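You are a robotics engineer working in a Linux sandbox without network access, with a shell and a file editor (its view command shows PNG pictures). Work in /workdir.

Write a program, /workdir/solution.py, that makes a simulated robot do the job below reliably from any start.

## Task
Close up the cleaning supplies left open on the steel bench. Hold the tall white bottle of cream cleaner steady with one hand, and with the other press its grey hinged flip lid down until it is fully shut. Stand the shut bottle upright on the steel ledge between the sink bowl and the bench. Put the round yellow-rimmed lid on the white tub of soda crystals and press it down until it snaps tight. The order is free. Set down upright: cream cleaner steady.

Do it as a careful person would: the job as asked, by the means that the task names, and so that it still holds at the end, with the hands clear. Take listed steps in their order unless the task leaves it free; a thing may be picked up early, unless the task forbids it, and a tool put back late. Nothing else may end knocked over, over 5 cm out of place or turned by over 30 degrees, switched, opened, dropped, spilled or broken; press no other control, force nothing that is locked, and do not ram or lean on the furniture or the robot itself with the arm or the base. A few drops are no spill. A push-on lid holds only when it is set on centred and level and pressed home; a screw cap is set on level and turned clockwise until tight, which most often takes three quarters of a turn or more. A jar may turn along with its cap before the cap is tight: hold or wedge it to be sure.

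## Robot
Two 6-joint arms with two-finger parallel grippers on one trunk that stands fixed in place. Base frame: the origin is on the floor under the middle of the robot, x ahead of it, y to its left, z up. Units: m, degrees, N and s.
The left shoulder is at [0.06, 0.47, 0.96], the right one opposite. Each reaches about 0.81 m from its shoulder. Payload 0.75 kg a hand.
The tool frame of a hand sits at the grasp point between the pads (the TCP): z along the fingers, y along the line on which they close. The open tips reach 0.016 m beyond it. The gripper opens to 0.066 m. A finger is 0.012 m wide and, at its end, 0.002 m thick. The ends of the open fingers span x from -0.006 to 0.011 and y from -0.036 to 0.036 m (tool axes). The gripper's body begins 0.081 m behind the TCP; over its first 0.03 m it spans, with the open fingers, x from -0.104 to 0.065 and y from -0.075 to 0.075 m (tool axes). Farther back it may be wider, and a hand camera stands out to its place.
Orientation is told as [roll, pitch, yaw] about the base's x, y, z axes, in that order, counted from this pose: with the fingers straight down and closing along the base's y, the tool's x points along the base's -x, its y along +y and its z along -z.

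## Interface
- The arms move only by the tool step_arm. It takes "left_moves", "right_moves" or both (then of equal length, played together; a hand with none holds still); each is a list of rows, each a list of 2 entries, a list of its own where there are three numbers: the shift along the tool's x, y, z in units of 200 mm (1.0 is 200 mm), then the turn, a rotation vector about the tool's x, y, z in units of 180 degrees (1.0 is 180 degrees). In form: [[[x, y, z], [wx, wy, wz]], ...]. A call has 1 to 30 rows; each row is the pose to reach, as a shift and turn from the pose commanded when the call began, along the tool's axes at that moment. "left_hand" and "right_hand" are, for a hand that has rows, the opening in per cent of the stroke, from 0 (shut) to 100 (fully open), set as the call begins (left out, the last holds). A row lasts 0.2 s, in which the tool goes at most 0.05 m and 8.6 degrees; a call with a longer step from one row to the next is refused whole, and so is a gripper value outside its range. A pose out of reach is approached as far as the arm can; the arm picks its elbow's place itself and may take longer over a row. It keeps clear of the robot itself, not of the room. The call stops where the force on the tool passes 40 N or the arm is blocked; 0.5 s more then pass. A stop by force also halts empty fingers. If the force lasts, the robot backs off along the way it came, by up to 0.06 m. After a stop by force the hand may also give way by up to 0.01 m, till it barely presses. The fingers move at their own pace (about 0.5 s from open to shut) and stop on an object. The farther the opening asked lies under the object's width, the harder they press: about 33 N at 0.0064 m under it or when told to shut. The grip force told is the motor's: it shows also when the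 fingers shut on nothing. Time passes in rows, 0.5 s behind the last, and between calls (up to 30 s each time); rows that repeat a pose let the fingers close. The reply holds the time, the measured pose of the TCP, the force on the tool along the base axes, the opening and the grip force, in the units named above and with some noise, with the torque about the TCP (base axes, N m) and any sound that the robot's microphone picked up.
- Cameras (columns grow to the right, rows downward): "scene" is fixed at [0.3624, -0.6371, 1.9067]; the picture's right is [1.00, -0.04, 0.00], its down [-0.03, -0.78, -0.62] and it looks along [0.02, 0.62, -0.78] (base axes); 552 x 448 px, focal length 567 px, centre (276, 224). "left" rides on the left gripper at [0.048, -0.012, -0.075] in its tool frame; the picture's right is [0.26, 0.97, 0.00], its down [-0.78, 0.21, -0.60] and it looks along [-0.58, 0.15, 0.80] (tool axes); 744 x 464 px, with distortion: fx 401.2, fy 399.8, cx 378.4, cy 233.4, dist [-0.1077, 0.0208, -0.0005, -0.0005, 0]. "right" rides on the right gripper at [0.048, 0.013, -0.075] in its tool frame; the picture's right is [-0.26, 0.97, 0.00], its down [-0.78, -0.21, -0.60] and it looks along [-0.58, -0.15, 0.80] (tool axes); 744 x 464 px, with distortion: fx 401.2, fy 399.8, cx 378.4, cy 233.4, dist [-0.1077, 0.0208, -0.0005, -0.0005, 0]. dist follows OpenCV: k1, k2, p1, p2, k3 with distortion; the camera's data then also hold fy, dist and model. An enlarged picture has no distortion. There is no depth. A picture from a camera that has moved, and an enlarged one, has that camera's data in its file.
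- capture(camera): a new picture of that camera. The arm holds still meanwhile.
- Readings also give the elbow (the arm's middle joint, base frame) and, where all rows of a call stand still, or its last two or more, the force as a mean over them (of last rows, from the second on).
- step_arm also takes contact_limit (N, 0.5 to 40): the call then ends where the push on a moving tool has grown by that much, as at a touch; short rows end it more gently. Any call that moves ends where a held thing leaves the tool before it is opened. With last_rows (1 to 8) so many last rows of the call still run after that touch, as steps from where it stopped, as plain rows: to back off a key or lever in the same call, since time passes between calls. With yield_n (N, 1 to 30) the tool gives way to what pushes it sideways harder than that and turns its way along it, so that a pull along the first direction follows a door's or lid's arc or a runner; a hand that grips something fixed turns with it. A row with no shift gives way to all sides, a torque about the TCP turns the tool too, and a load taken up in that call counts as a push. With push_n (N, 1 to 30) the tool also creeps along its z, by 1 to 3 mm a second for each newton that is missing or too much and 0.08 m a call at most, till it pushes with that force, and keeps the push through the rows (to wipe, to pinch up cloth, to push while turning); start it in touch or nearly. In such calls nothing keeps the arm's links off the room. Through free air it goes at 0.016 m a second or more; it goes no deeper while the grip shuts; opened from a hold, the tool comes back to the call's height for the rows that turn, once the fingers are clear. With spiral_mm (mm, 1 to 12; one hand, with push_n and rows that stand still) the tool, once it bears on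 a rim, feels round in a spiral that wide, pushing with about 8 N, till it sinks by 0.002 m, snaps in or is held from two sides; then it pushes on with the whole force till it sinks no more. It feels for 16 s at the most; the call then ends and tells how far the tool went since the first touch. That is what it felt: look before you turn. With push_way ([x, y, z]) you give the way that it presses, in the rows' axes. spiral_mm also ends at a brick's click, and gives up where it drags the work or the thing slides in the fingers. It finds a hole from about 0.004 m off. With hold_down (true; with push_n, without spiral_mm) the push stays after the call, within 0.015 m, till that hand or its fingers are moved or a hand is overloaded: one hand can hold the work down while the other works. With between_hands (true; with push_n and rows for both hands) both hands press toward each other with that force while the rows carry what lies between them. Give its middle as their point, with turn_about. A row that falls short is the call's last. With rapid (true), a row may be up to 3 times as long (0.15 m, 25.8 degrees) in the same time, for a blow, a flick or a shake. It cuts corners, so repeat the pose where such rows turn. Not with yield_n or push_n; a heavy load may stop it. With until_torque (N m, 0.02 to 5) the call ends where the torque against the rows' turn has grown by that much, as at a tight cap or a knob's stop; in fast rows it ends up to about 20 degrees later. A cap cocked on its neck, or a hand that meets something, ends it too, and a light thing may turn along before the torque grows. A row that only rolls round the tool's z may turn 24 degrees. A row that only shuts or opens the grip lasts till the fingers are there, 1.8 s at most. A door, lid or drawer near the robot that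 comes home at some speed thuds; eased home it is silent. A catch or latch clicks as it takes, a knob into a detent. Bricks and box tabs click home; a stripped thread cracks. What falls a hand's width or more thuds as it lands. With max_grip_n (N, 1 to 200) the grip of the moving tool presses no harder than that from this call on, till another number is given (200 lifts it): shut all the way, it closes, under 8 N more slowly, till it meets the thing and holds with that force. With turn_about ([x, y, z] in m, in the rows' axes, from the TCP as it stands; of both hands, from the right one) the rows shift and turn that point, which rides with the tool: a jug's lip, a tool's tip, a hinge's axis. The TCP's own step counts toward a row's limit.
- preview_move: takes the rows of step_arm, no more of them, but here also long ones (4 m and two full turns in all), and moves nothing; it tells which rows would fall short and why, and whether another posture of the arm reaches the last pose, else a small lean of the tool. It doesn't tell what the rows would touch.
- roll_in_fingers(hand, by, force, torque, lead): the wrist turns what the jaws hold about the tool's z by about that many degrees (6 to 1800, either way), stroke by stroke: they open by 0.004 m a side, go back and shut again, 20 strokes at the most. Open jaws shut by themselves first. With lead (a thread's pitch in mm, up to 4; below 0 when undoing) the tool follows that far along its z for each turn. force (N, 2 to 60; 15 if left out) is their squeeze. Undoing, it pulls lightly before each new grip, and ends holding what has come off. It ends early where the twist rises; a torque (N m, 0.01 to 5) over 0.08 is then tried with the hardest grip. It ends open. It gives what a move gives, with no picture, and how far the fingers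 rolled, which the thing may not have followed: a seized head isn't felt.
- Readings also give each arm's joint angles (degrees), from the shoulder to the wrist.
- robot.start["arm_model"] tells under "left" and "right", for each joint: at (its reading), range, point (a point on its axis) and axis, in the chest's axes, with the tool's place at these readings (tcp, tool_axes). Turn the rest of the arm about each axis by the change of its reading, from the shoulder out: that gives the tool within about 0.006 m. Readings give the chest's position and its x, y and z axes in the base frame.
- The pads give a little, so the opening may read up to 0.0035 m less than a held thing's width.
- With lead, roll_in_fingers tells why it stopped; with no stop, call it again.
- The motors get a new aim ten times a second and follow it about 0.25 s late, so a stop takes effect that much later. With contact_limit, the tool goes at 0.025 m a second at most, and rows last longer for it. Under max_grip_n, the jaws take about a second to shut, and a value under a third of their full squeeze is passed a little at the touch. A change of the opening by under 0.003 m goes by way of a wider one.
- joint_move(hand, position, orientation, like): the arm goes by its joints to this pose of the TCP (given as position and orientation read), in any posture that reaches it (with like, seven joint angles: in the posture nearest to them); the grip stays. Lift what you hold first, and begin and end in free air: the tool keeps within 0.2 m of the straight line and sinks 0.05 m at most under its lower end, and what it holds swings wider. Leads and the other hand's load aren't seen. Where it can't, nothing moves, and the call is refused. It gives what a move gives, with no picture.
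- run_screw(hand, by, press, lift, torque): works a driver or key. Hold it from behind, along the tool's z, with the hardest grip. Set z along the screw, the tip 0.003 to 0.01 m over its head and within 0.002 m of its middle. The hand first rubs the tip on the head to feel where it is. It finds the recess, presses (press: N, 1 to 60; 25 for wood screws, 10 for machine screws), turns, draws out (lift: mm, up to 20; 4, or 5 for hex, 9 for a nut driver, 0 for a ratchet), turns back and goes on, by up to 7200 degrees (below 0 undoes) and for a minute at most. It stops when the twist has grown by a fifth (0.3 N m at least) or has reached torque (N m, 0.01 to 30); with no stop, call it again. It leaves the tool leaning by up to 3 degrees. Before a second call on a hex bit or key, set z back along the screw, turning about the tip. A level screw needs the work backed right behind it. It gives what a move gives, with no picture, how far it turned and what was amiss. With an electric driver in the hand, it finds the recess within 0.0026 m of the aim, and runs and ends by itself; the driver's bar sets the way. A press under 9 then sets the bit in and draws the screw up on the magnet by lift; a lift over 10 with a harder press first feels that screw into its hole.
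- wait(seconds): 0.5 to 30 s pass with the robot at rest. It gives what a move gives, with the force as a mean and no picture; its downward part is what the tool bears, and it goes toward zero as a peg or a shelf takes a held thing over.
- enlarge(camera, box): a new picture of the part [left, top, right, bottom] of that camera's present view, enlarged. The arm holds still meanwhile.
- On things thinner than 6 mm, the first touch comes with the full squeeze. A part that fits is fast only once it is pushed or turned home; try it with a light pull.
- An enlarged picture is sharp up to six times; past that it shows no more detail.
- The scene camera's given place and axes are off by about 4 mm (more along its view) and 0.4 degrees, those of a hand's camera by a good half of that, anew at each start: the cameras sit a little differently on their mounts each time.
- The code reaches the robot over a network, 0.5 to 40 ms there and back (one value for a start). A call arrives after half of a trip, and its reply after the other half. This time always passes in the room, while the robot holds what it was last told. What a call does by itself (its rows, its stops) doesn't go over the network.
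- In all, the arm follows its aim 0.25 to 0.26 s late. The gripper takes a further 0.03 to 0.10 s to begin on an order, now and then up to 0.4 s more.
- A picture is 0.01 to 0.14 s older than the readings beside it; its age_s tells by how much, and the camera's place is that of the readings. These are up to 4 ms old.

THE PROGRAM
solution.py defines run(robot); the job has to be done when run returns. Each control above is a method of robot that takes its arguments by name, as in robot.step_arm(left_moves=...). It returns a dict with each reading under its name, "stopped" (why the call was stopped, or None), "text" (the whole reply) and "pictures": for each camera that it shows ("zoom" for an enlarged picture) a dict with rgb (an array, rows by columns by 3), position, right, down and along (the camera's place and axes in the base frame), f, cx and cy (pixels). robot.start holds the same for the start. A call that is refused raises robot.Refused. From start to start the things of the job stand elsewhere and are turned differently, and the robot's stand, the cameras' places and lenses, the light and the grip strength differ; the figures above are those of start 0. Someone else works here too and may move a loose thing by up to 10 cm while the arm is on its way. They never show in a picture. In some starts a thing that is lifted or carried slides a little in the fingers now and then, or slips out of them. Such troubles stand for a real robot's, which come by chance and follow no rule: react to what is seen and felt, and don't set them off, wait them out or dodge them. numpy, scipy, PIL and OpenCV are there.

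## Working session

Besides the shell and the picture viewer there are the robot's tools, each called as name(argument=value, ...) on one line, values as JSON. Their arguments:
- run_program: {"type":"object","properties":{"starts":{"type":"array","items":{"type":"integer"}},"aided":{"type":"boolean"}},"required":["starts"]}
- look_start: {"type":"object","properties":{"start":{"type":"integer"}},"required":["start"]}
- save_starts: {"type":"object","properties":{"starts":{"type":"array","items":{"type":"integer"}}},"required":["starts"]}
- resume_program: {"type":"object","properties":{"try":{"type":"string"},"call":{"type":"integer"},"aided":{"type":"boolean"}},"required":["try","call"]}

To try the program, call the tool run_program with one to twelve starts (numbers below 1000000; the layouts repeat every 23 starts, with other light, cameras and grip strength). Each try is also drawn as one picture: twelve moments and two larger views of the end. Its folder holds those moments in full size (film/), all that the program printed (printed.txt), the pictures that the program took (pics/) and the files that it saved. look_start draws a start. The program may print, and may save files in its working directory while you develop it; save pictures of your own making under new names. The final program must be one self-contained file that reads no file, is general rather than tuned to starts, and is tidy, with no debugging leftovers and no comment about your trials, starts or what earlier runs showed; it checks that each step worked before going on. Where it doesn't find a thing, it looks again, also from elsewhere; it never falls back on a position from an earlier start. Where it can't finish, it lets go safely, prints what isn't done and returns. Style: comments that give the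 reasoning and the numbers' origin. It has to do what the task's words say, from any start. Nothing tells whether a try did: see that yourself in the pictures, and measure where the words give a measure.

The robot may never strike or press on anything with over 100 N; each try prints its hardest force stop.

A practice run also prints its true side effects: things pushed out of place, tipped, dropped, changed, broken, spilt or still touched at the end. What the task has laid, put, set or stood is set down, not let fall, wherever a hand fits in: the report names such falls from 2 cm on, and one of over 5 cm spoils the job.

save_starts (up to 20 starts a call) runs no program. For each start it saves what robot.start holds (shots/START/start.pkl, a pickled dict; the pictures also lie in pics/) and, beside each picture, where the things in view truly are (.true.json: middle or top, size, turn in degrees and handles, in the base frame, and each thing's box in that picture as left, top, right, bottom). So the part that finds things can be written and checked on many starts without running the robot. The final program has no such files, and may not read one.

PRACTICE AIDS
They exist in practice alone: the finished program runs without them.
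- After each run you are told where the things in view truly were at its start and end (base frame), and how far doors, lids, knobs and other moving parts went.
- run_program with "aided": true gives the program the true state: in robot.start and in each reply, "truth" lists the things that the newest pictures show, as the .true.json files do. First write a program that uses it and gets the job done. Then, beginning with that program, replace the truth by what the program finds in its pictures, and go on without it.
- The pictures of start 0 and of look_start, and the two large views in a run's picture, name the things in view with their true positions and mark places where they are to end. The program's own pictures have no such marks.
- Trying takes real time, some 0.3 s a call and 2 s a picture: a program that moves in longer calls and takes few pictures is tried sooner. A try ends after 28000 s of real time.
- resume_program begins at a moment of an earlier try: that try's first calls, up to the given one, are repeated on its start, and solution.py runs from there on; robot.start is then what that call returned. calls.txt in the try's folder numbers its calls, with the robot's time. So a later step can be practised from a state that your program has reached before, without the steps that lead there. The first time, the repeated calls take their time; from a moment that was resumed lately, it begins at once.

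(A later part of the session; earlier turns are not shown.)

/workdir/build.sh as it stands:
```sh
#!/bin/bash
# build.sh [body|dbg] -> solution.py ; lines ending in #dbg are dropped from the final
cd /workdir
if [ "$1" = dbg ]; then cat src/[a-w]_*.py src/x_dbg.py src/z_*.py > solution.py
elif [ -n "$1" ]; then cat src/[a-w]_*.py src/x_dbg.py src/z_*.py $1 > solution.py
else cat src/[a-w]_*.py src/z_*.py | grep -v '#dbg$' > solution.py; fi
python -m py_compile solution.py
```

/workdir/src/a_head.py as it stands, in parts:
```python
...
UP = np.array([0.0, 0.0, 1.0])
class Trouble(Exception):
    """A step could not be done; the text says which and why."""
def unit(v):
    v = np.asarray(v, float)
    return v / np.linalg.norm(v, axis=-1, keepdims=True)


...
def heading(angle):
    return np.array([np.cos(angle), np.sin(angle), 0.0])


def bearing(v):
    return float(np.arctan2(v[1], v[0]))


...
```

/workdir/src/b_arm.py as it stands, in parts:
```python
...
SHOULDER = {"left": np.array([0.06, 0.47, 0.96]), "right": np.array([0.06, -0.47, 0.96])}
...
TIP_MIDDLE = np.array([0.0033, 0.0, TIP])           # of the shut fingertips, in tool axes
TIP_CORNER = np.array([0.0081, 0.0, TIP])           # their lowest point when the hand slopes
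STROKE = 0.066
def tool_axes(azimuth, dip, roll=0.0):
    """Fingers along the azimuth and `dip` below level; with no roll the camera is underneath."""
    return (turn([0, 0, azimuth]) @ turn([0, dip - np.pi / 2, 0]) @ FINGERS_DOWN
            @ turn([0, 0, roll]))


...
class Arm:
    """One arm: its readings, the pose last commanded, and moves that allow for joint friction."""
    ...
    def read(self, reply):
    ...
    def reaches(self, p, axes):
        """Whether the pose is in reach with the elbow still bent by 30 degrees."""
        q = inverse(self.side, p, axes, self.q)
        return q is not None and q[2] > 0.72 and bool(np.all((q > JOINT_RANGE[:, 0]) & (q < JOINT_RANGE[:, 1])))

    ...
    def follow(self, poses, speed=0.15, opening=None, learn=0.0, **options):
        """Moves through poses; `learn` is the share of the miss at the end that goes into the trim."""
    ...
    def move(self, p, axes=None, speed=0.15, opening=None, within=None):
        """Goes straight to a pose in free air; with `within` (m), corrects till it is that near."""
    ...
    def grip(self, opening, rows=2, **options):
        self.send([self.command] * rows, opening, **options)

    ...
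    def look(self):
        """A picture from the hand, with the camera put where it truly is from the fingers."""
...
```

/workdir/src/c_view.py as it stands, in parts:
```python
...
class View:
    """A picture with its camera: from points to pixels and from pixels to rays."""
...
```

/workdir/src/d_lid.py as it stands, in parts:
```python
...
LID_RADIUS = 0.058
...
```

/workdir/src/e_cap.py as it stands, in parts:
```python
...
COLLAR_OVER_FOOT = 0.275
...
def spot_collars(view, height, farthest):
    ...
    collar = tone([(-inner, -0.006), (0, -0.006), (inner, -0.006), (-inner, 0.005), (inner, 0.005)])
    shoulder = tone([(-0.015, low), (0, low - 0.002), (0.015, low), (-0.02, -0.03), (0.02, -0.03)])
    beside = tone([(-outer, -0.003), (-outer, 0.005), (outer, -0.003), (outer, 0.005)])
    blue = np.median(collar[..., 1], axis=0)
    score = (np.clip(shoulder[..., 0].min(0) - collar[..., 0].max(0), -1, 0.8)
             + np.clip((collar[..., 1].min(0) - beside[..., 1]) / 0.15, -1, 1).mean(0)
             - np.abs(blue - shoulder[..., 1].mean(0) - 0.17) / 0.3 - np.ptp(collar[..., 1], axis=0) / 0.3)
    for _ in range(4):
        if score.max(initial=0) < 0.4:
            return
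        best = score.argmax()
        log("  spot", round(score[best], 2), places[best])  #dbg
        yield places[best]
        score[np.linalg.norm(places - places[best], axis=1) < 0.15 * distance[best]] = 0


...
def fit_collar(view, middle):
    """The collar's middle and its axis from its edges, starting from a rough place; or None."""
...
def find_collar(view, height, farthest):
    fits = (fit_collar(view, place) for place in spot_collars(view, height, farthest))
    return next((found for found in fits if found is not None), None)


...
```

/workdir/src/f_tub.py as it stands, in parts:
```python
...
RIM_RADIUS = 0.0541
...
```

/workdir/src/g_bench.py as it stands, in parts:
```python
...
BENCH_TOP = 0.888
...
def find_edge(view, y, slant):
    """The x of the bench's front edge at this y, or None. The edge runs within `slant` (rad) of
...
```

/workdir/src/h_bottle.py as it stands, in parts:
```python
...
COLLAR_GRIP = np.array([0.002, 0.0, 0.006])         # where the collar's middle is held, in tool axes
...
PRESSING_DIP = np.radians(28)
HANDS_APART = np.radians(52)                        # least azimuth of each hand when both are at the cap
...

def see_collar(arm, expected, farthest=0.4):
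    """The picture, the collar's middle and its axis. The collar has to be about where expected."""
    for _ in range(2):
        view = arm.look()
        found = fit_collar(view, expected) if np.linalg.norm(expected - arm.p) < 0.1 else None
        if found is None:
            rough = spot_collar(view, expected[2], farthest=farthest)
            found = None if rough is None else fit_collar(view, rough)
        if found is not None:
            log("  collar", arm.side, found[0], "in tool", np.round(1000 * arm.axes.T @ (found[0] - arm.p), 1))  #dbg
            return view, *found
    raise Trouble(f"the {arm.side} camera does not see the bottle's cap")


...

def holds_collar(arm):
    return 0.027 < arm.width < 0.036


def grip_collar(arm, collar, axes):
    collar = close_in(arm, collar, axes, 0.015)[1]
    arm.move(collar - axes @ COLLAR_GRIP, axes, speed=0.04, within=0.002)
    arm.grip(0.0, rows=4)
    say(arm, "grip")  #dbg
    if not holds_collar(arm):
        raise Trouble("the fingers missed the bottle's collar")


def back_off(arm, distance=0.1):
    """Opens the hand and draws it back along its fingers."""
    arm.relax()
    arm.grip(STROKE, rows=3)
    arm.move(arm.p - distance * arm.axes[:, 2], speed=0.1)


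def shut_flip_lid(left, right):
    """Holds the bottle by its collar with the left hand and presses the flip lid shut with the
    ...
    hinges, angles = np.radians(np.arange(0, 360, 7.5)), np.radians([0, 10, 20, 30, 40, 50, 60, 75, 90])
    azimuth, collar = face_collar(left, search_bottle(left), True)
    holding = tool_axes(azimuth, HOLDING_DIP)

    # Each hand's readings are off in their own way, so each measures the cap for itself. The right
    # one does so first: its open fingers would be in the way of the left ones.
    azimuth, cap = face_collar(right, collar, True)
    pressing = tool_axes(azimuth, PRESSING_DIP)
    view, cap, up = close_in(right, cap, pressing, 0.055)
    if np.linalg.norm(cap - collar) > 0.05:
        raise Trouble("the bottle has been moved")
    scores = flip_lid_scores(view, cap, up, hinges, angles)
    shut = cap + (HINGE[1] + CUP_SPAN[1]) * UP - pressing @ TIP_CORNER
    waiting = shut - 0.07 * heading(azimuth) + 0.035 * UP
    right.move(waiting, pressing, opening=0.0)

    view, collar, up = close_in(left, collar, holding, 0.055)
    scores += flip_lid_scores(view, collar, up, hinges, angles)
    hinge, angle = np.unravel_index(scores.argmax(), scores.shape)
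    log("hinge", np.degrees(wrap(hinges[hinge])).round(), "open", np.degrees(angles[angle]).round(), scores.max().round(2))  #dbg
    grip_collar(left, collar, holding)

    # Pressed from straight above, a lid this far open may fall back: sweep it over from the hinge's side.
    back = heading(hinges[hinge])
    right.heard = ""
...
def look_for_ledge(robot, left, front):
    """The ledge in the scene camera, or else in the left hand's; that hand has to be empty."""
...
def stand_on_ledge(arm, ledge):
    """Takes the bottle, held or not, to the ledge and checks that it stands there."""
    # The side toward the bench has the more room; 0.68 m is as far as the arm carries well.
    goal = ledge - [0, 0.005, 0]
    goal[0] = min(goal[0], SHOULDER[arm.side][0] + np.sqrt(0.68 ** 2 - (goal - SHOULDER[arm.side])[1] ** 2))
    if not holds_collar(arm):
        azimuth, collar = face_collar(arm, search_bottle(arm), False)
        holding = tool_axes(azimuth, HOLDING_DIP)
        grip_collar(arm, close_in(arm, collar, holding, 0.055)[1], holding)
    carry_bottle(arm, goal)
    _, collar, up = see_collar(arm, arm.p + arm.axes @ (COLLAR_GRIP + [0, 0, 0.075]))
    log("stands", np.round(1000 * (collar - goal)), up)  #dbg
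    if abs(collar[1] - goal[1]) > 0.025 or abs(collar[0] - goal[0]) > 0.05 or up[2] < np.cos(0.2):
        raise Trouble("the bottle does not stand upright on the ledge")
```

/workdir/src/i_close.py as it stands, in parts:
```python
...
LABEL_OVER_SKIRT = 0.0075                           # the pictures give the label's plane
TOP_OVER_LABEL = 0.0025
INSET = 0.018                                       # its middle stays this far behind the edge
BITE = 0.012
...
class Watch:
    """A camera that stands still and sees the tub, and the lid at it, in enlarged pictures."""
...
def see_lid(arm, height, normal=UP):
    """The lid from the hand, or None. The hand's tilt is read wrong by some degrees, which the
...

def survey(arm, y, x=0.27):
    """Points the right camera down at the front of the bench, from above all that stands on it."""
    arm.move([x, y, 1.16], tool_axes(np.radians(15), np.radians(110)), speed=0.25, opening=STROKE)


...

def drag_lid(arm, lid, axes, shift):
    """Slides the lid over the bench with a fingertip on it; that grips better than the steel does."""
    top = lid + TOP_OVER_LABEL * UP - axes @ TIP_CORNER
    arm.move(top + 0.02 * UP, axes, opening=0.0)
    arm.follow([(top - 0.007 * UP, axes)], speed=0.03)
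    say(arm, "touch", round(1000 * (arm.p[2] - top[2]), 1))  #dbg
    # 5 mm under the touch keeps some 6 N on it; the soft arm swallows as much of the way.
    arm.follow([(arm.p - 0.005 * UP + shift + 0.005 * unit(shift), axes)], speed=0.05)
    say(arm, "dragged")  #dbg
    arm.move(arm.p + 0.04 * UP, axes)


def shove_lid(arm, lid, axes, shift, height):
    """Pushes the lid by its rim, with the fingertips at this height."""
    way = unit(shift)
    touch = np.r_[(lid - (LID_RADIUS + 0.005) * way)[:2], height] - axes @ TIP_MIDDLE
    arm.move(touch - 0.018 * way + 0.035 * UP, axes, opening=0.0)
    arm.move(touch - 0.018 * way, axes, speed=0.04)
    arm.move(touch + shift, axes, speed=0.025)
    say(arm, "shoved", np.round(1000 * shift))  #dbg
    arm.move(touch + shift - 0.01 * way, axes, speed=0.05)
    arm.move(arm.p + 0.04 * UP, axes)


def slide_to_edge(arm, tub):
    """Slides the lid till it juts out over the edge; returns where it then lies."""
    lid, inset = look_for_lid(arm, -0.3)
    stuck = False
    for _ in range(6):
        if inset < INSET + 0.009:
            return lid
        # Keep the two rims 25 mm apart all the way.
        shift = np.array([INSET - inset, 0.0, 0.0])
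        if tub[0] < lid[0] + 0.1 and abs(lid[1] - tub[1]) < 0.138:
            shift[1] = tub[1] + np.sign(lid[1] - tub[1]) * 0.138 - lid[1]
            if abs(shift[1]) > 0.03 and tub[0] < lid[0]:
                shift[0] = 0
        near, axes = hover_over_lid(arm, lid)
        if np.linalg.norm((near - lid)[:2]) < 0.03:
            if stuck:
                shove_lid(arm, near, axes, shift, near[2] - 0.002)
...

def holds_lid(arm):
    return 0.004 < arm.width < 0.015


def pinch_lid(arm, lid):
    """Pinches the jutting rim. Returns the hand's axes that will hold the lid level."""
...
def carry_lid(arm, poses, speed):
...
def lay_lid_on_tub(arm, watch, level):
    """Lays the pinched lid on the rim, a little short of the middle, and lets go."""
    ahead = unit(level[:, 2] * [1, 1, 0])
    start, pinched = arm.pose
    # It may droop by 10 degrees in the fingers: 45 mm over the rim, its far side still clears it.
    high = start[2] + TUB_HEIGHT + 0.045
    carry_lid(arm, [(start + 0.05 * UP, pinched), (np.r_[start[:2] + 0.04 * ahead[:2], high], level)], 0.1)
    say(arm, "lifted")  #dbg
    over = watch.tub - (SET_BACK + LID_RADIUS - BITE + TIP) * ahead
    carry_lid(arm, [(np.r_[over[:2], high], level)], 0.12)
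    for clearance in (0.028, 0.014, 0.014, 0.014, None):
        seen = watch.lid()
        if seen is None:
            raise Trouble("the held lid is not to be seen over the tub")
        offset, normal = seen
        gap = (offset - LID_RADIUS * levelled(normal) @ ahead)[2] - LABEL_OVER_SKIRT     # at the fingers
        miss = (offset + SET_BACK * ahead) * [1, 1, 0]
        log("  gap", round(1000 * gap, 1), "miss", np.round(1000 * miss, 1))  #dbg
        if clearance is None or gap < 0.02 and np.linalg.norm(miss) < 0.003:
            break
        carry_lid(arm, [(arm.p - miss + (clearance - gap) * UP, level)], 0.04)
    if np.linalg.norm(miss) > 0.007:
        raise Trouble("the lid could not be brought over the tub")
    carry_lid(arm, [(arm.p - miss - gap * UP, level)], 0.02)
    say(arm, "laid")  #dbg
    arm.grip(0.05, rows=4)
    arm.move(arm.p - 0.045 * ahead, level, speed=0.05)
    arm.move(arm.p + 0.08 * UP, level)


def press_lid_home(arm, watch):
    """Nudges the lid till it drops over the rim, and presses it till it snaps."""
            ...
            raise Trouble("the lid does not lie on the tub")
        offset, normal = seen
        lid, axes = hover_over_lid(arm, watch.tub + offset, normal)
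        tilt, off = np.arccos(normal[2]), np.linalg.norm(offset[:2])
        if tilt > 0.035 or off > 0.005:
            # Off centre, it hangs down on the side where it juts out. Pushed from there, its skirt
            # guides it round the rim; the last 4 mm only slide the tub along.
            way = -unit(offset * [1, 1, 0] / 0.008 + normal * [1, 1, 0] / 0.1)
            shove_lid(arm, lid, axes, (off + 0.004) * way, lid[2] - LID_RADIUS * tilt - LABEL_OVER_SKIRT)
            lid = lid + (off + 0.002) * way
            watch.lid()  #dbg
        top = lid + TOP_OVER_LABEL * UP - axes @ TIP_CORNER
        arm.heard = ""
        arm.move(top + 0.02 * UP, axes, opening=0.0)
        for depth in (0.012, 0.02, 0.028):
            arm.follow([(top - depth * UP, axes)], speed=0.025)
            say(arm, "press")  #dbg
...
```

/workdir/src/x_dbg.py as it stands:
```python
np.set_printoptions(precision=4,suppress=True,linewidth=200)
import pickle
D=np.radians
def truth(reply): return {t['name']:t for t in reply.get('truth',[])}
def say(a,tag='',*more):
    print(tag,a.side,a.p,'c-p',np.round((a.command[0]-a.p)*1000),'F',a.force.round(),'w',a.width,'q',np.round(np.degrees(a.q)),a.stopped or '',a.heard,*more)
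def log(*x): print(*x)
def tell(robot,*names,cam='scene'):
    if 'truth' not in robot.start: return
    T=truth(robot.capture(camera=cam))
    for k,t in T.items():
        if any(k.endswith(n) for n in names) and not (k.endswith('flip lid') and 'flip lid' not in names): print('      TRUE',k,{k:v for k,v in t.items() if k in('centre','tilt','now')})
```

View /workdir/view/a.png

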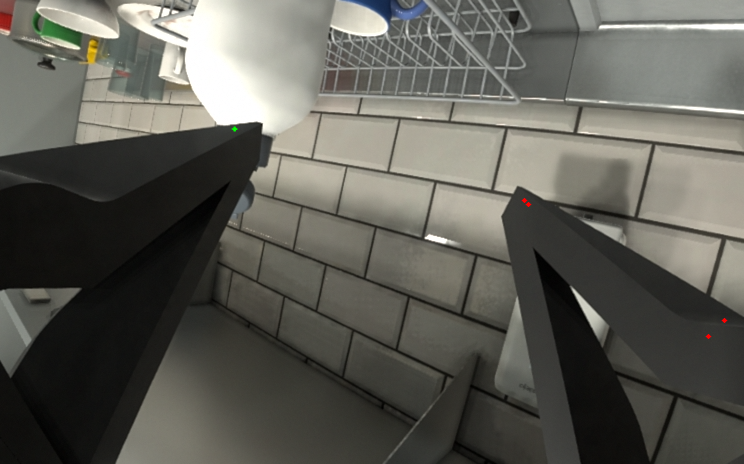

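```bash
cd /workdir && sed -i 's/        if score.max(initial=0) < 0.4:$/        if score.max(initial=0) < 0.75:             # the cap scores 1 and more, a fingertip 0.6/' src/e_cap.py && python - <<'E'
s=open('src/h_bottle.py').read()
i=s.index('def see_collar'); j=s.index('def holds_collar')
s=s[:i]+'''def see_collar(arm, expected):
    """The picture, the collar's middle and its axis. The collar has to be about where expected."""
    view = arm.look()
    found = fit_collar(view, expected) if np.linalg.norm(expected - arm.p) < 0.1 else None
    found = found or find_collar(view, expected[2], 0.45)
    if found is None:
        raise Trouble(f"the {arm.side} camera does not see the bottle's cap")
    log("  collar", arm.side, found[0], "in tool", np.round(1000 * arm.axes.T @ (found[0] - arm.p), 1))  #dbg
    return view, *found


def look_out(arm, azimuth, radius):
    """Points the hand outward from its shoulder, from over the height of the bottle."""
    azimuth = np.radians(azimuth)
    arm.move(SHOULDER[arm.side] + radius * heading(azimuth) + 0.27 * UP, tool_axes(azimuth, np.radians(32)),
             speed=0.25, opening=STROKE)


def search_bottle(left):
    """Roughly where the cap is."""
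    for azimuth, radius in ((-52, 0.28), (-64, 0.3), (-38, 0.3), (-22, 0.3), (-76, 0.32), (-52, 0.38)):
        look_out(left, azimuth, radius)
        found = find_collar(left.look(), BENCH_TOP + COLLAR_OVER_FOOT, 0.7)
        log("search", azimuth, found and found[0])  #dbg
        if found is not None:
            return found[0]
    raise Trouble("no standing bottle is to be seen")


def face_collar(arm, collar, apart):
    """Brings the open hand to 0.16 m from the cap. Returns the azimuth and the collar seen from there."""
    for _ in range(3):
        azimuth = bearing(collar - SHOULDER[arm.side])
        if apart:
            azimuth = max(azimuth, HANDS_APART) if arm.side == "right" else min(azimuth, -HANDS_APART)
        place = np.r_[(collar - 0.16 * heading(azimuth))[:2], BENCH_TOP + COLLAR_OVER_FOOT + 0.04]
        arm.move(place, tool_axes(azimuth, PRESSING_DIP), speed=0.2, opening=STROKE)
        before, collar = collar, see_collar(arm, collar)[1]
        if np.linalg.norm((collar - before)[:2]) < 0.04:
            return azimuth, collar
    raise Trouble("the bottle does not stay in one place")


def close_in(arm, collar, axes):
    """Looks at the cap from 55 mm before the grip. Its width tells the distance, and a thing
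    behind it can make it look wider: so it looks from a step aside, too, till two views agree."""
    place, sightings = collar - axes @ (COLLAR_GRIP + [0, 0, 0.055]), []
    for aside in (0.0, 0.012, -0.012, 0.02):
        arm.move(place + aside * axes[:, 1], axes, speed=0.08)
        view, seen, up = see_collar(arm, collar)
        if np.linalg.norm(seen - collar) > 0.025:
            raise Trouble("the bottle has been moved")
        for other in sightings:
            if np.linalg.norm(seen - other) < 0.003:
                return view, (seen + other) / 2, up
        sightings.append(seen)
    return view, np.median(sightings, axis=0), up


'''+s[j:]
s=s.replace('''    collar = close_in(arm, collar, axes, 0.015)[1]
    arm.move(collar - axes @ COLLAR_GRIP, axes, speed=0.04, within=0.002)
''','''    arm.move(collar - axes @ (COLLAR_GRIP + [0, 0, 0.015]), axes, speed=0.08)
    view, seen, _ = see_collar(arm, collar)
    if np.linalg.norm(seen - collar) > 0.015:
        raise Trouble("the bottle has been moved")
    ray = unit(seen - view.eye)
    arm.move(seen + ray * (ray @ (collar - seen)) - axes @ COLLAR_GRIP, axes, speed=0.04, within=0.002)
''')
s=s.replace("close_in(right, cap, pressing, 0.055)","close_in(right, cap, pressing)").replace("close_in(left, collar, holding, 0.055)","close_in(left, collar, holding)").replace("close_in(arm, collar, holding, 0.055)","close_in(arm, collar, holding)")
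s=s.replace('log("stands", np.round(1000 * (collar - goal)), up)','log("stands", np.round(1000 * (collar - goal)), up); tell(arm.robot, "bottle", "flip lid", cam="left")')
open('src/h_bottle.py','w').write(s)

s=open('src/i_close.py').read()
i=s.index('def survey'); j=s.index('def drag_lid')
s=s[:i]+'''def survey(arm, x=0.27, y=-0.3):
    """Points the right camera down at the front of the bench, from above all that stands on it."""
    arm.move([x, y, 1.16], tool_axes(np.radians(15), np.radians(110)), speed=0.25, opening=STROKE)


def look_for_front(robot, arm):
    """The x of the bench's front edge."""
    for y in (-0.33, -0.42):
        survey(arm, y=y)
        front = find_edge(arm.look(), y, 0.12)
        if front is not None:
            return front
    front = find_edge(View(robot.capture(camera="scene")["pictures"]["scene"]), -0.05, 0.012)
    if front is None:
        raise Trouble("the bench's edge is not to be seen")
    return front


def look_for_lid(arm, front, doubt):
    """The lid on the bench, and the x of the front edge before it. The lid may hide the edge, so
    an edge counts only within `doubt` of the known one."""
    for x, y in ((0.27, -0.3), (0.27, -0.22), (0.27, -0.4), (0.35, -0.32), (0.25, -0.14)):
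        survey(arm, x, y)
        seen = see_lid(arm, BENCH_TOP + LABEL_OVER_SKIRT)
        if seen is not None and abs(seen[0][2] - BENCH_TOP) < 0.04:
            # The lid shows the hand's tilt and the height of the bench, and so the edge more truly.
            lid, _, view = seen
            view.eye = view.eye + (BENCH_TOP + LABEL_OVER_SKIRT - lid[2]) * UP
            edge = find_edge(view, lid[1], 0.12)
            return lid, front if edge is None or abs(edge - front) > doubt else edge
    raise Trouble("the tub's lid is not to be seen on the bench")


def hover_over_lid(arm, lid, normal=UP, azimuth=None):
    """Looks at the lid from near by, with the fingers as steep as the arm can work there.
    Returns its middle, in the hand's own readings, and the hand's axes."""
    for _ in range(2):
        out = heading(bearing(lid - SHOULDER[arm.side]) if azimuth is None else azimuth)
        for dip in (75, 65, 55, 45, 35):
            axes = tool_axes(bearing(out), np.radians(dip))
            place = lid - axes @ [-0.025, 0, 0.12]
            if arm.reaches(place, axes) and arm.reaches(lid + 0.06 * out + 0.05 * UP, axes):
                break
        arm.move(place, axes, speed=0.2, opening=STROKE)
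        seen = see_lid(arm, lid[2], normal)
        if seen is None:
            break
        before, lid = lid, seen[0]
        if np.linalg.norm(lid - before) < 0.04:
            return lid, axes
    raise Trouble("the tub's lid is not where it was")


'''+s[j:]
i=s.index('def drag_lid'); j=s.index('def holds_lid')
s=s[:i]+'''def drag_lid(arm, lid, axes, shift):
    """Slides the lid with a fingertip on its top. That needs no room beside it, but the tip slips."""
    top = lid + TOP_OVER_LABEL * UP - axes @ TIP_CORNER
    arm.move(top + 0.02 * UP, axes, opening=0.0)
    arm.follow([(top - 0.007 * UP, axes)], speed=0.03)
    say(arm, "touch", round(1000 * (arm.p[2] - top[2]), 1))  #dbg
    # Aiming 5 mm under the touch keeps some 6 N on it.
    arm.follow([(arm.p - 0.005 * UP + shift, axes)], speed=0.05)
    say(arm, "dragged")  #dbg
    arm.move(arm.p + 0.04 * UP, axes)


def shove_lid(arm, lid, axes, shift, height, opening):
    """Pushes the lid by its rim, with the fingertips at this height. Parted, they keep it on course."""
    way = unit(shift)
    reach = np.sqrt(LID_RADIUS ** 2 - (opening / 2) ** 2) + 0.005
    touch = np.r_[(lid - reach * way)[:2], height] - axes @ TIP_MIDDLE
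    arm.move(touch - 0.016 * way + 0.035 * UP, axes, opening=opening)
    arm.move(touch - 0.016 * way, axes, speed=0.04)
    arm.move(touch + shift, axes, speed=0.025 + 0.2 * np.linalg.norm(shift))
    say(arm, "shoved", np.round(1000 * shift))  #dbg
    arm.move(touch + shift - 0.01 * way, axes, speed=0.05)
    arm.move(arm.p + 0.04 * UP, axes)


def way_to_edge(lid, front, tub):
    """The shift that takes the lid to the edge and past the tub, and whether the hand has room to
    push it from behind."""
    def room(shift, behind, needed):
        path = lid + np.linspace(0, 1, 12)[:, None] * shift - behind * unit(shift)
        return np.linalg.norm((path - tub)[:, :2], axis=1).min() - needed

    slants = sorted(np.linspace(-0.7, 0.7, 15), key=abs)
    shifts = [(front + INSET - lid[0]) * np.array([1, slant, 0]) for slant in slants]
    # The gripper's rail is 0.15 m wide and passes at the height of the rim.
    rooms = [(min(room(shift, 0, LID_RADIUS + RIM_RADIUS), 0.03), min(room(shift, 0.045, 0.075 + RIM_RADIUS), 0.015))
             for shift in shifts]
    best = int(np.argmax([min(lid_room - 0.015, hand_room) for lid_room, hand_room in rooms]))
    if min(rooms[best]) < -0.008:
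        return shifts[int(np.argmax([lid_room for lid_room, _ in rooms]))], False
    return shifts[best], True


def slide_to_edge(arm, front, tub):
    """Slides the lid till it juts out over the edge; returns where it then lies."""
    doubt = 0.045                                   # what a tilt of 8 degrees made of the first sight
    for _ in range(6):
        lid, front = look_for_lid(arm, front, doubt)
        doubt = 0.012
        log("inset", round(1000 * (lid[0] - front)))  #dbg
        tell(arm.robot, "lid", "tub", cam="right")  #dbg
        if lid[0] - front < INSET + 0.008:
            return lid
        shift, from_behind = way_to_edge(lid, front, tub)
        near, axes = hover_over_lid(arm, lid, azimuth=bearing(-shift) if from_behind else None)
        if np.linalg.norm((near - lid)[:2]) > 0.025:
            continue                                # it has been moved meanwhile
        if from_behind:
            shove_lid(arm, near, axes, shift, near[2] - 0.002, 0.04)
        else:
            drag_lid(arm, near, axes, shift * min(1, 0.06 / np.linalg.norm(shift)))
    raise Trouble("the tub's lid would not slide to the edge")


'''+s[j:]
s=s.replace("lid[2] - LID_RADIUS * tilt - LABEL_OVER_SKIRT)","lid[2] - LID_RADIUS * tilt - LABEL_OVER_SKIRT, 0.0)")
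s=s.replace("INSET = 0.018 ","INSET = 0.020 ")
s=s.replace('''    carry_lid(arm, [(start + 0.05 * UP, pinched), (np.r_[start[:2] + 0.04 * ahead[:2], high], level)], 0.1)
''','''    # Inward first: if it slips out then, it falls on the bench and not past its edge.
    inward = start + 0.05 * ahead
    carry_lid(arm, [(start + 0.02 * UP, pinched), (inward + 0.04 * UP, pinched), (np.r_[inward[:2], high], level)], 0.1)
''')
open('src/i_close.py','w').write(s)
E
cat > src/z_main.py <<'E'
# ---------------------------------------------------------------- the job

def persist(robot, what, tries, step, recover):
    """Tries a step, and after a failure makes the hands safe and tries anew. True if it worked."""
    for _ in range(tries):
        try:
            step()
            return True
        except (Trouble, robot.Refused) as trouble:
            print(f"{what}: {trouble}")
        try:
            recover()
        except (Trouble, robot.Refused) as trouble:
            print(f"{what}: {trouble}")
    return False


def run(robot):
    left, right = Arm(robot, "left"), Arm(robot, "right")
    front = look_for_front(robot, right)
    look_out(left, -52, 0.28)
    ledge = look_for_ledge(robot, left, front)

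    def hands_off():
        back_off(right)
        back_off(left)

    persist(robot, "flip lid", 3, lambda: shut_flip_lid(left, right), hands_off)
    persist(robot, "ledge", 3, lambda: stand_on_ledge(left, ledge), lambda: None)
    left.move(*left.home, speed=0.25)
    survey(right, y=-0.38)
    watch = Watch(robot, left)
    lid = slide_to_edge(right, front, watch.tub)
    lay_lid_on_tub(right, watch, pinch_lid(right, lid))
    press_lid_home(right, watch)
    right.move(*right.home, speed=0.25)
E
./build.sh dbg
```

```text
(no output)
```

run_program(starts=[0,4,5], aided=true)

```text
start 0: the program crashed; ended at 141 s after 106 calls; force stops 1, the hardest at 40 N; side effects: none; picture: runs/027_start0/film.png
truly, at the start (base frame, m): cream cleaner bottle middle [0.472, -0.05, 1.036], turned -175.0 degrees; cream cleaner flip lid middle [0.48, -0.059, 1.193], turned to 50.0 degrees (shut 0.0, open 165.0); sink ledge top [0.69, 0.245, 0.88], turned -90.0 degrees; soda crystals tub middle [0.53, -0.15, 0.942], turned -90.0 degrees; lid middle [0.47, -0.28, 0.893], turned -90.0 degrees; teaspoon middle [0.63, -0.585, 0.895], turned -88.0 degrees
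truly, at the end (base frame, m): cream cleaner bottle middle [0.681, 0.231, 1.028], turned -140.0 degrees; cream cleaner flip lid middle [0.688, 0.23, 1.183], turned to 31.6 degrees (shut 0.0, open 165.0); soda crystals tub middle [0.53, -0.15, 0.942], turned -90.0 degrees; lid middle [0.47, -0.28, 0.893], turned -90.0 degrees; spoon middle [0.63, -0.13, 0.897], turned -86.0 degrees
truly, parts that move: cream cleaner flip lid turns from 0 (shut) to 165 (open) degrees: 50 at the start, 31.6 to 50.2 on the way, 31.6 at the end; dish soap dispenser push pad slides from 0 (shut) to 12 (open) mm: -0 at the start, -0 to -0 on the way, -0 at the end; tap lever turns from 0 (shut) to 38 (open) degrees: 0 at the start, 0 to 0 on the way, 0 at the end; tap spout turns from -55 (shut) to 55 (open) degrees: 0 at the start, 0 to 0 on the way, 0 at the end; spray trigger turns from 0 (shut) to 20 (open) degrees: -0 at the start, -0 to -0 on the way, -0 at the end; glasswasher program dial turns from 0 (shut) to 240 (open) degrees: 0 at the start, 0 to 0 on the way, 0 at the end; glasswasher power button slides from 0 (shut) to 2 (open) mm: -0 at the start, -0 to -0 on the way, -0 at the end
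left [ 0.4687 -0.0545  1.161 ] in tool [ 2.4 -1.1 21.7]
grip left [ 0.4655 -0.0517  1.1652] c-p [-2.  0.  9.] F [-7. 10.  0.] w 0.0322 q [-53.  23.  62.   4.  24.  -4.]  
carry left [ 0.4646 -0.0526  1.1827] c-p [-3.  2. 24.] F [-17.  20. -16.] w 0.0313 q [-53.  24.  59.   3.  27.  -2.]   18
carry left [ 0.4695 -0.0415  1.1654] c-p [0. 0. 0.] F [-13.  19. -11.] w 0.0313 q [-52.  22.  64.   4.  25.  -4.] stopped in row 4 (left hand): the force on the tool passed its limit at 40 N (the readings are from after the stop); the commanded pose is now the measured one  0
carry left [0.459  0.2372 1.1906] c-p [-5.  7. 18.] F [16. -9. -2.] w 0.0313 q [-30. -16. 109.  -1.  16.   1.]   25
carry left [0.4591 0.2388 1.1877] c-p [1. 3. 4.] F [ 1. -2. -1.] w 0.0313 q [-30. -16. 109.  -0.  16.   0.]   22
carry left [0.4584 0.2384 1.1867] c-p [4. 2. 8.] F [-11.   6. -14.] w 0.0313 q [-30. -16. 109.  -1.  17.   1.]   22
carry left [0.6733 0.2373 1.1842] c-p [ 1.  4. 12.] F [-24.   9. -16.] w 0.0313 q [-21.  23.  60.  -1.  27.   1.]   19
down left [0.6738 0.2368 1.1576] c-p [-9.  6. 32.] F [ 26. -10.   2.] w 0.0313 q [-20.  22.  67.  -3.  19.   2.]   1.1452
  spot 1.36 [0.7028 0.2162 1.1476]
  collar left [0.6795 0.2242 1.1523] in tool [11.9 -4.2 89.1]
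stands [  1. -12. 272.] [0.0022 0.0062 1.    ]
      TRUE cream cleaner bottle {'centre': [0.681, 0.231, 1.028], 'tilt': 0}
      TRUE cream cleaner flip lid {'centre': [0.688, 0.23, 1.183], 'now': 31.6}
tub 0.86 (array([ 0.5339, -0.1573,  0.9965]), array([-0.0071,  0.0015,  1.    ]))
  lid [ 0.4705 -0.2882  0.8979] [ 2.  -2.4] 160
edges [0.336 0.338] [0.3472 0.3472]
inset 133
      TRUE soda crystals tub {'centre': [0.53, -0.15, 0.942], 'tilt': 0}
      TRUE lid {'centre': [0.47, -0.28, 0.893], 'tilt': 0}
Traceback (most recent call last):
  File "solution.py", line 1275, in run
    lid = slide_to_edge(right, front, watch.tub)
  File "solution.py", line 1112, in slide_to_edge
    near, axes = hover_over_lid(arm, lid, azimuth=bearing(-shift) if from_behind else None)
                 ~~~~~~~~~~~~~~^^^^^^^^^^^^^^^^^^^^^^^^^^^^^^^^^^^^^^^^^^^^^^^^^^^^^^^^^^^^
  File "solution.py", line 1055, in hover_over_lid
    raise Trouble("the tub's lid is not where it was")
<run_path>.Trouble: the tub's lid is not where it was

start 4: the program ran to its end; ended at 130 s after 96 calls; force stops 0; side effects: none; picture: runs/027_start4/film.png
truly, at the start (base frame, m): cream cleaner bottle middle [0.4, 0.021, 1.036], turned -22.0 degrees; cream cleaner flip lid middle [0.397, 0.033, 1.193], turned to 50.0 degrees (shut 0.0, open 165.0); sink ledge top [0.59, 0.245, 0.88], turned -90.0 degrees; soda crystals tub middle [0.359, -0.134, 0.942], turned -109.0 degrees; lid middle [0.37, -0.28, 0.893], turned -90.0 degrees; teaspoon middle [0.53, -0.585, 0.895], turned -88.0 degrees; dish brush middle [0.578, -0.48, 0.908], turned 86.0 degrees
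truly, at the end (base frame, m): cream cleaner bottle middle [0.582, 0.227, 1.028], turned 0.0 degrees; cream cleaner flip lid middle [0.583, 0.227, 1.177], turned to -0.0 degrees (shut 0.0, open 165.0); sink ledge top [0.59, 0.245, 0.88], turned -90.0 degrees; soda crystals tub middle [0.36, -0.133, 0.942], turned -109.0 degrees; teaspoon middle [0.53, -0.585, 0.895], turned -88.0 degrees; dish brush middle [0.578, -0.48, 0.908], turned 86.0 degrees; lid middle [0.36, -0.133, 0.994], turned -92.0 degrees
truly, parts that move: cream cleaner flip lid turns from 0 (shut) to 165 (open) degrees: 50 at the start, -0 to 50 on the way, -0 at the end; dish soap dispenser push pad slides from 0 (shut) to 12 (open) mm: -0 at the start, -0 to -0 on the way, -0 at the end; tap spout turns from -55 (shut) to 55 (open) degrees: 0 at the start, 0 to 0 on the way, 0 at the end; spray trigger turns from 0 (shut) to 20 (open) degrees: -0 at the start, -0 to -0 on the way, -0 at the end
lid {'centre': [0.257, -0.293, 0.893], 'tilt': 0}
  lid [ 0.2653 -0.3045  0.9025] [-1.   0.2] 135
at rim right [ 0.2073 -0.2853  0.9045] c-p [ 1. -0.  4.] F [-5. 10. -9.] w 0.0359 q [ 99.  12. 145. -62.  83.  69.]  heard: click [ 0.3  0.2 -0.5]
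pinched right [ 0.2077 -0.2854  0.9054] c-p [1. 0. 4.] F [-4.  7. -0.] w 0.0117 q [ 99.  12. 145. -62.  83.  69.]  heard: click
lifted right [ 0.2551 -0.2974  1.0579] c-p [0. 1. 8.] F [  1.  -1. -10.] w 0.0072 q [ 89.  -9. 144. -80. 101.  46.]  heard: click
  watch: tub 0.78 [0.5 0.5 0. ] lid (array([-27. ,   3.1,  60.2]), array([1.2, 0. ]), 234)
      TRUE soda crystals tub {'centre': [0.359, -0.134, 0.942], 'tilt': 0}
      TRUE lid {'centre': [0.332, -0.131, 1.051], 'tilt': 1}
  gap 53.9 miss [-9.7 -1.6  0. ]
  watch: tub 0.76 [0.  0.5 0. ] lid (array([-17.3,   3.9,  31. ]), array([ 1.7, -0. ]), 234)
      TRUE soda crystals tub {'centre': [0.359, -0.134, 0.942], 'tilt': 0}
      TRUE lid {'centre': [0.341, -0.131, 1.022], 'tilt': 2}
  gap 25.2 miss [ 0.1 -0.8  0. ]
  watch: tub 0.69 [0.  0.5 0. ] lid (array([-17.5,   3.2,  16.3]), array([2.4, 0.1]), 234)
      TRUE soda crystals tub {'centre': [0.359, -0.134, 0.942], 'tilt': 0}
      TRUE lid {'centre': [0.341, -0.132, 1.007], 'tilt': 2}
  gap 11.1 miss [-0.2 -1.4  0. ]
laid right [ 0.2889 -0.1251  1.0056] c-p [-1.  0. -1.] F [-1.  1.  8.] w 0.0072 q [ 85.  25. 109. -84.  98.  44.]  heard: click
  watch: tub 0.64 [0. 1. 0.] lid (array([-19.2,   5.7,   7.4]), array([-6.7,  1.3]), 240)
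      TRUE soda crystals tub {'centre': [0.359, -0.134, 0.942], 'tilt': 0}
      TRUE lid {'centre': [0.34, -0.13, 0.998], 'tilt': 7}
  lid [ 0.341  -0.1372  1.0007] [-4.3  2.6] 240
shoved right [ 0.3003 -0.1247  1.0052] c-p [6. 0. 4.] F [-11. -11.  -3.] w 0.0001 q [56.  3. 99. -2. 63.  6.]  heard: click [23. -6. -0.]
  watch: tub 0.67 [0.5 1.  0. ] lid (array([0.5, 0.9, 4.4]), array([ 0.2, -0.3]), 240)
      TRUE soda crystals tub {'centre': [0.359, -0.134, 0.942], 'tilt': 0}
      TRUE lid {'centre': [0.359, -0.134, 0.995], 'tilt': 0}
press right [ 0.3645 -0.1396  1.0173] c-p [-1.  1. -8.] F [ 4.  3. 21.] w 0.0001 q [47.  7. 90.  1. 67. -3.]  
press right [ 0.3648 -0.1398  1.0164] c-p [ -0.   0. -15.] F [-1. -0. 25.] w 0.0001 q [47.  7. 92.  1. 65. -3.]  heard: snap
  watch: tub 0.65 [1. 2. 0.] lid (array([0.9, 1.8, 3.2]), array([ 0.2, -0.3]), 240)
      TRUE soda crystals tub {'centre': [0.36, -0.133, 0.942], 'tilt': 0}
      TRUE lid {'centre': [0.36, -0.133, 0.994], 'tilt': 0}

start 5: the program ran to its end; ended at 185 s after 138 calls; force stops 0; side effects: none; picture: runs/027_start5/film.png
truly, at the start (base frame, m): cream cleaner bottle middle [0.396, 0.068, 1.036], turned -71.0 degrees; cream cleaner flip lid middle [0.403, 0.078, 1.193], turned to 50.0 degrees (shut 0.0, open 165.0); sink ledge top [0.69, 0.295, 0.88], turned -90.0 degrees; soda crystals tub middle [0.413, -0.092, 0.942], turned -5.0 degrees; lid middle [0.47, -0.23, 0.893], turned -90.0 degrees; teaspoon middle [0.63, -0.535, 0.895], turned -88.0 degrees
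truly, at the end (base frame, m): cream cleaner bottle middle [0.685, 0.293, 1.028], turned -37.0 degrees; cream cleaner flip lid middle [0.685, 0.305, 1.185], turned to 50.0 degrees (shut 0.0, open 165.0); soda crystals tub middle [0.413, -0.092, 0.942], turned -5.0 degrees; lid middle [0.413, -0.092, 0.994], turned -97.0 degrees; teaspoon middle [0.63, -0.535, 0.895], turned -88.0 degrees
truly, parts that move: cream cleaner flip lid turns from 0 (shut) to 165 (open) degrees: 50 at the start, 50 to 50 on the way, 50 at the end; dish soap dispenser push pad slides from 0 (shut) to 12 (open) mm: -0 at the start, -0 to -0 on the way, -0 at the end; spray trigger turns from 0 (shut) to 20 (open) degrees: -0 at the start, -0 to -0 on the way, -0 at the end; tap spout turns from -55 (shut) to 55 (open) degrees: 0 at the start, 0 to 0 on the way, 0 at the end; glasswasher start button slides from 0 (shut) to 2 (open) mm: -0 at the start, -0 to -0 on the way, -0 at the end; glasswasher program dial turns from 0 (shut) to 240 (open) degrees: 0 at the start, 0 to 0 on the way, 0 at the end; top drawer slides from 0 (shut) to 420 (open) mm: 0 at the start, 0 to 0 on the way, 0 at the end; glasswasher power button slides from 0 (shut) to 2 (open) mm: -0 at the start, -0 to -0 on the way, -0 at the end
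13, -0.092, 0.942], 'tilt': 0}
      TRUE lid {'centre': [0.356, -0.236, 0.893], 'tilt': 0}
  lid [ 0.3546 -0.2552  0.8892] [ 2.5 -1. ] 123
at rim right [ 0.2958 -0.2385  0.8919] c-p [1. 3. 2.] F [-3. -8.  5.] w 0.0359 q [ 79.  16. 139. -82.  71.  63.]   [0.9 2.9 0.2]
pinched right [ 0.2969 -0.2371  0.8925] c-p [-0.  2.  1.] F [-2. -5.  6.] w 0.0118 q [ 79.  16. 139. -82.  71.  63.]  
lifted right [ 0.3462 -0.2455  1.0431] c-p [-1.  1. 14.] F [ 2. -0. -9.] w 0.0074 q [ 71.  -0. 134. -94.  81.  44.]  
  watch: tub 0.77 [0.  0.5 0. ] lid (array([-21.3,  13.4,  55.9]), array([ 1.6, -1.6]), 234)
      TRUE soda crystals tub {'centre': [0.413, -0.092, 0.942], 'tilt': 0}
      TRUE lid {'centre': [0.391, -0.077, 1.049], 'tilt': 2}
  gap 50.3 miss [-3.6 10.2  0. ]
  watch: tub 0.73 [0.  0.5 0. ] lid (array([-17. ,   4.7,  30.3]), array([ 2.2, -1.5]), 234)
      TRUE soda crystals tub {'centre': [0.413, -0.092, 0.942], 'tilt': 0}
      TRUE lid {'centre': [0.395, -0.086, 1.024], 'tilt': 3}
  gap 25.3 miss [0.8 1.5 0. ]
  watch: tub 0.67 [-0.5  0.5  0. ] lid (array([-17.2,   3.3,  17.1]), array([ 2.5, -1.1]), 234)
      TRUE soda crystals tub {'centre': [0.413, -0.092, 0.942], 'tilt': 0}
      TRUE lid {'centre': [0.395, -0.088, 1.011], 'tilt': 3}
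  gap 12.2 miss [0.6 0.2 0. ]
laid right [ 0.3404 -0.0862  0.9942] c-p [-1.  0.  1.] F [ 0. -3.  7.] w 0.0073 q [ 79.  29. 101. -89.  88.  40.]  
  watch: tub 0.59 [-0.5  0.5  0. ] lid (array([-19.3,   3.6,   4.9]), array([-6.9,  1.3]), 240)
      TRUE soda crystals tub {'centre': [0.413, -0.092, 0.942], 'tilt': 0}
      TRUE lid {'centre': [0.394, -0.088, 0.998], 'tilt': 7}
  lid [ 0.3921 -0.089   1.0036] [-4.7 -1.4] 240
shoved right [ 0.347  -0.0828  1.0064] c-p [ 6. -1.  5.] F [-12. -11.  -2.] w 0.0001 q [54.  9. 93. -2. 54.  6.]   [23. -4. -0.]
  watch: tub 0.64 [-0.5  0.5  0. ] lid (array([-1.3, -0.3,  4.6]), array([-3.1,  0.9]), 240)
      TRUE soda crystals tub {'centre': [0.413, -0.092, 0.942], 'tilt': 0}
      TRUE lid {'centre': [0.411, -0.091, 0.998], 'tilt': 3}
press right [ 0.4151 -0.0923  1.0205] c-p [-2.  1. -8.] F [ 4.  4. 18.] w 0.0001 q [46. 14. 82.  1. 57. -3.]  
press right [ 0.4149 -0.0926  1.0195] c-p [ -0.  -0. -15.] F [-7. -7. 13.] w 0.0001 q [46. 14. 84.  1. 55. -3.]  heard: snap
  watch: tub 0.59 [0. 1. 0.] lid (array([ 0.8, -0.9,  0.7]), array([ 0., -0.]), 240)
      TRUE soda crystals tub {'centre': [0.413, -0.092, 0.942], 'tilt': 0}
      TRUE lid {'centre': [0.413, -0.092, 0.994], 'tilt': 0}
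```

```bash
cd /workdir && grep -v "spot" runs/027_start0/printed.txt | head -48 | cut -c1-170; echo ======; grep -v "spot" runs/027_start5/printed.txt | head -46 | cut -c1-170
```

```text
edges [0.324] [0.4763]
ledge [0.679  0.2408 0.88  ]
search -52 [ 0.4787 -0.0422  1.1609]
  collar left [ 0.5485 -0.1465  1.186 ] in tool [-121.2   -9.   258.2]
  collar left [ 0.5145 -0.1013  1.1889] in tool [-38.3   0.5  98.4]
  collar left [ 0.4701 -0.0506  1.1599] in tool [ -2.5  -4.3 101.6]
flip lid: the bottle does not stay in one place
search -52 [ 0.4784 -0.0419  1.1602]
  collar left [ 0.4713 -0.0509  1.1614] in tool [-36.8 -10.  162.7]
  collar right [ 0.4837 -0.0577  1.1624] in tool [-137.   -27.3  136. ]
flip lid: the right camera does not see the bottle's cap
search -52 [ 0.4778 -0.0402  1.1604]
  collar left [ 0.4725 -0.0518  1.1606] in tool [-39.2 -11.3 166. ]
  collar right [ 0.487  -0.0605  1.1605] in tool [-131.5  -23.1  138.5]
flip lid: the right camera does not see the bottle's cap
search -52 [ 0.4763 -0.04    1.1609]
  collar left [ 0.5532 -0.1481  1.1819] in tool [-118.2   -4.1  267.7]
  collar left [ 0.513  -0.1009  1.1886] in tool [-34.2  -5.9  93.2]
  collar left [ 0.5268 -0.1152  1.1854] in tool [-66.1  -0.7 167.9]
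  collar left [ 0.5192 -0.1171  1.1888] in tool [-0.4 -6.  56.7]
  collar left [ 0.5139 -0.1037  1.1883] in tool [  6.2 -13.8  43.7]
  collar left [ 0.5204 -0.1056  1.1895] in tool [ 1.6 11.4 47.5]
  collar left [ 0.5542 -0.1415  1.1814] in tool [-12.1 -13.4  95.1]
ledge: the bottle has been moved
search -52 [ 0.4759 -0.0407  1.1606]
  collar left [ 0.4722 -0.0523  1.1612] in tool [-41.2 -11.1 167.3]
  collar left [ 0.4687 -0.0542  1.1615] in tool [ 2.5 -5.1 60. ]
  collar left [ 0.469  -0.0536  1.1622] in tool [  1.9 -13.6  60.8]
  collar left [ 0.4687 -0.0545  1.161 ] in tool [ 2.4 -1.1 21.7]
grip left [ 0.4655 -0.0517  1.1652] c-p [-2.  0.  9.] F [-7. 10.  0.] w 0.0322 q [-53.  23.  62.   4.  24.  -4.]  
carry left [ 0.4646 -0.0526  1.1827] c-p [-3.  2. 24.] F [-17.  20. -16.] w 0.0313 q [-53.  24.  59.   3.  27.  -2.]   18
carry left [ 0.4695 -0.0415  1.1654] c-p [0. 0. 0.] F [-13.  19. -11.] w 0.0313 q [-52.  22.  64.   4.  25.  -4.] stopped in row 4 (left hand): the force on the tool pass
carry left [0.459  0.2372 1.1906] c-p [-5.  7. 18.] F [16. -9. -2.] w 0.0313 q [-30. -16. 109.  -1.  16.   1.]   25
carry left [0.4591 0.2388 1.1877] c-p [1. 3. 4.] F [ 1. -2. -1.] w 0.0313 q [-30. -16. 109.  -0.  16.   0.]   22
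carry left [0.4584 0.2384 1.1867] c-p [4. 2. 8.] F [-11.   6. -14.] w 0.0313 q [-30. -16. 109.  -1.  17.   1.]   22
carry left [0.6733 0.2373 1.1842] c-p [ 1.  4. 12.] F [-24.   9. -16.] w 0.0313 q [-21.  23.  60.  -1.  27.   1.]   19
down left [0.6738 0.2368 1.1576] c-p [-9.  6. 32.] F [ 26. -10.   2.] w 0.0313 q [-20.  22.  67.  -3.  19.   2.]   1.1452
  collar left [0.6795 0.2242 1.1523] in tool [11.9 -4.2 89.1]
stands [  1. -12. 272.] [0.0022 0.0062 1.    ]
      TRUE cream cleaner bottle {'centre': [0.681, 0.231, 1.028], 'tilt': 0}
      TRUE cream cleaner flip lid {'centre': [0.688, 0.23, 1.183], 'now': 31.6}
tub 0.86 (array([ 0.5339, -0.1573,  0.9965]), array([-0.0071,  0.0015,  1.    ]))
  lid [ 0.4705 -0.2882  0.8979] [ 2.  -2.4] 160
edges [0.336 0.338] [0.3472 0.3472]
inset 133
      TRUE soda crystals tub {'centre': [0.53, -0.15, 0.942], 'tilt': 0}
      TRUE lid {'centre': [0.47, -0.28, 0.893], 'tilt': 0}
Traceback (most recent call last):
======
edges [0.33] [0.4928]
ledge [0.685  0.3012 0.88  ]
search -52 [0.4049 0.0745 1.1623]
  collar left [0.397  0.0664 1.1537] in tool [-29.4 -11.8 167.5]
  collar right [0.4651 0.1562 1.1964] in tool [-124.8  -10.1  240.5]
  collar right [0.4338 0.114  1.1986] in tool [-48.7   6.   96.9]
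  collar right [0.4455 0.1296 1.1967] in tool [-76.7  -0.1 162.7]
  collar right [0.4957 0.1927 1.1843] in tool [-24.3  -7.8 139.3]
flip lid: the bottle has been moved
search -52 [0.4106 0.0697 1.159 ]
  collar left [0.3959 0.0659 1.1534] in tool [-30.  -13.9 158.2]
  collar right [0.4638 0.1535 1.1972] in tool [-122.3  -12.2  242.2]
  collar right [0.4355 0.1155 1.1981] in tool [-50.4   3.2 102.2]
  collar right [0.4446 0.1289 1.196 ] in tool [-72.4   1.5 160.2]
flip lid: the right camera does not see the bottle's cap
search -52 [0.4115 0.068  1.158 ]
  collar left [0.3962 0.0659 1.1536] in tool [-27.1 -13.2 158.2]
  collar right [0.4637 0.1534 1.1963] in tool [-119.3  -10.7  241.1]
  collar right [0.4347 0.1137 1.1976] in tool [-49.    1.4  97.9]
  collar right [0.4454 0.1292 1.1963] in tool [-74.4  -0.2 161.1]
  collar right [0.466  0.1565 1.1983] in tool [-17.8  -3.   89.9]
flip lid: the bottle has been moved
search -52 [0.4102 0.0689 1.1596]
  collar left [0.3976 0.066  1.1583] in tool [-31.7 -11.8 156.6]
  collar left [0.3896 0.0593 1.1603] in tool [-0.6 -5.2 59.6]
  collar left [0.3895 0.0596 1.1574] in tool [  3.2 -20.8  60.2]
  collar left [0.3878 0.0578 1.1613] in tool [ 0.8  0.4 20.1]
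grip left [0.3863 0.0636 1.166 ] c-p [-1. -2.  6.] F [-2.  6.  1.] w 0.032 q [-53.  -5. 100.  17.  15. -15.]  
carry left [0.3871 0.0635 1.181 ] c-p [-7.  9. 40.] F [  2.  -2. -15.] w 0.0307 q [-53.  -5.  97.  15.  18. -13.]   15
carry left [0.3796 0.2973 1.183 ] c-p [-5.  5. 17.] F [12. -8. -2.] w 0.0307 q [-29. -35. 123.   1.  22.   2.]   17
carry left [0.6801 0.2996 1.1828] c-p [-3.  1. 25.] F [-22.   7. -16.] w 0.0307 q [-15.  20.  65.  -1.  26.   4.]   17
down left [0.6776 0.2993 1.158 ] c-p [-8.  2. 32.] F [22. -6.  6.] w 0.0307 q [-15.  19.  72.  -2.  18.   5.]   1.146
  collar left [0.6811 0.2764 1.1484] in tool [  2.  -20.5  86.9]
stands [ -4. -20. 268.] [-0.0476 -0.126   0.9909]
      TRUE cream cleaner bottle {'centre': [0.685, 0.293, 1.028], 'tilt': 0}
      TRUE cream cleaner flip lid {'centre': [0.685, 0.305, 1.185], 'now': 50.0}
tub 0.92 (array([ 0.4162, -0.0854,  0.9924]), array([0.002 , 0.0012, 1.    ]))
  lid [ 0.4668 -0.2298  0.897 ] [ 1.2 -3.2] 240
edges [0.336] [0.369]
inset 131
      TRUE soda crystals tub {'centre': [0.413, -0.092, 0.942], 'tilt': 0}
      TRUE lid {'centre': [0.47, -0.23, 0.893], 'tilt': 0}
  lid [ 0.4661 -0.232   0.8949] [ 1.5 -3.3] 240
shoved right [ 0.415  -0.2317  0.9099] c-p [ 1.  2. 14.] F [13.  9. -1.] w 0.0398 q [ 38.  12. 106. -12.  51.  45.]   [-111.   -0.   -0.]
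  lid [ 0.353  -0.2355  0.8971] [ 1.3 -3.2] 225
edges [0.258] [0.2782]
```

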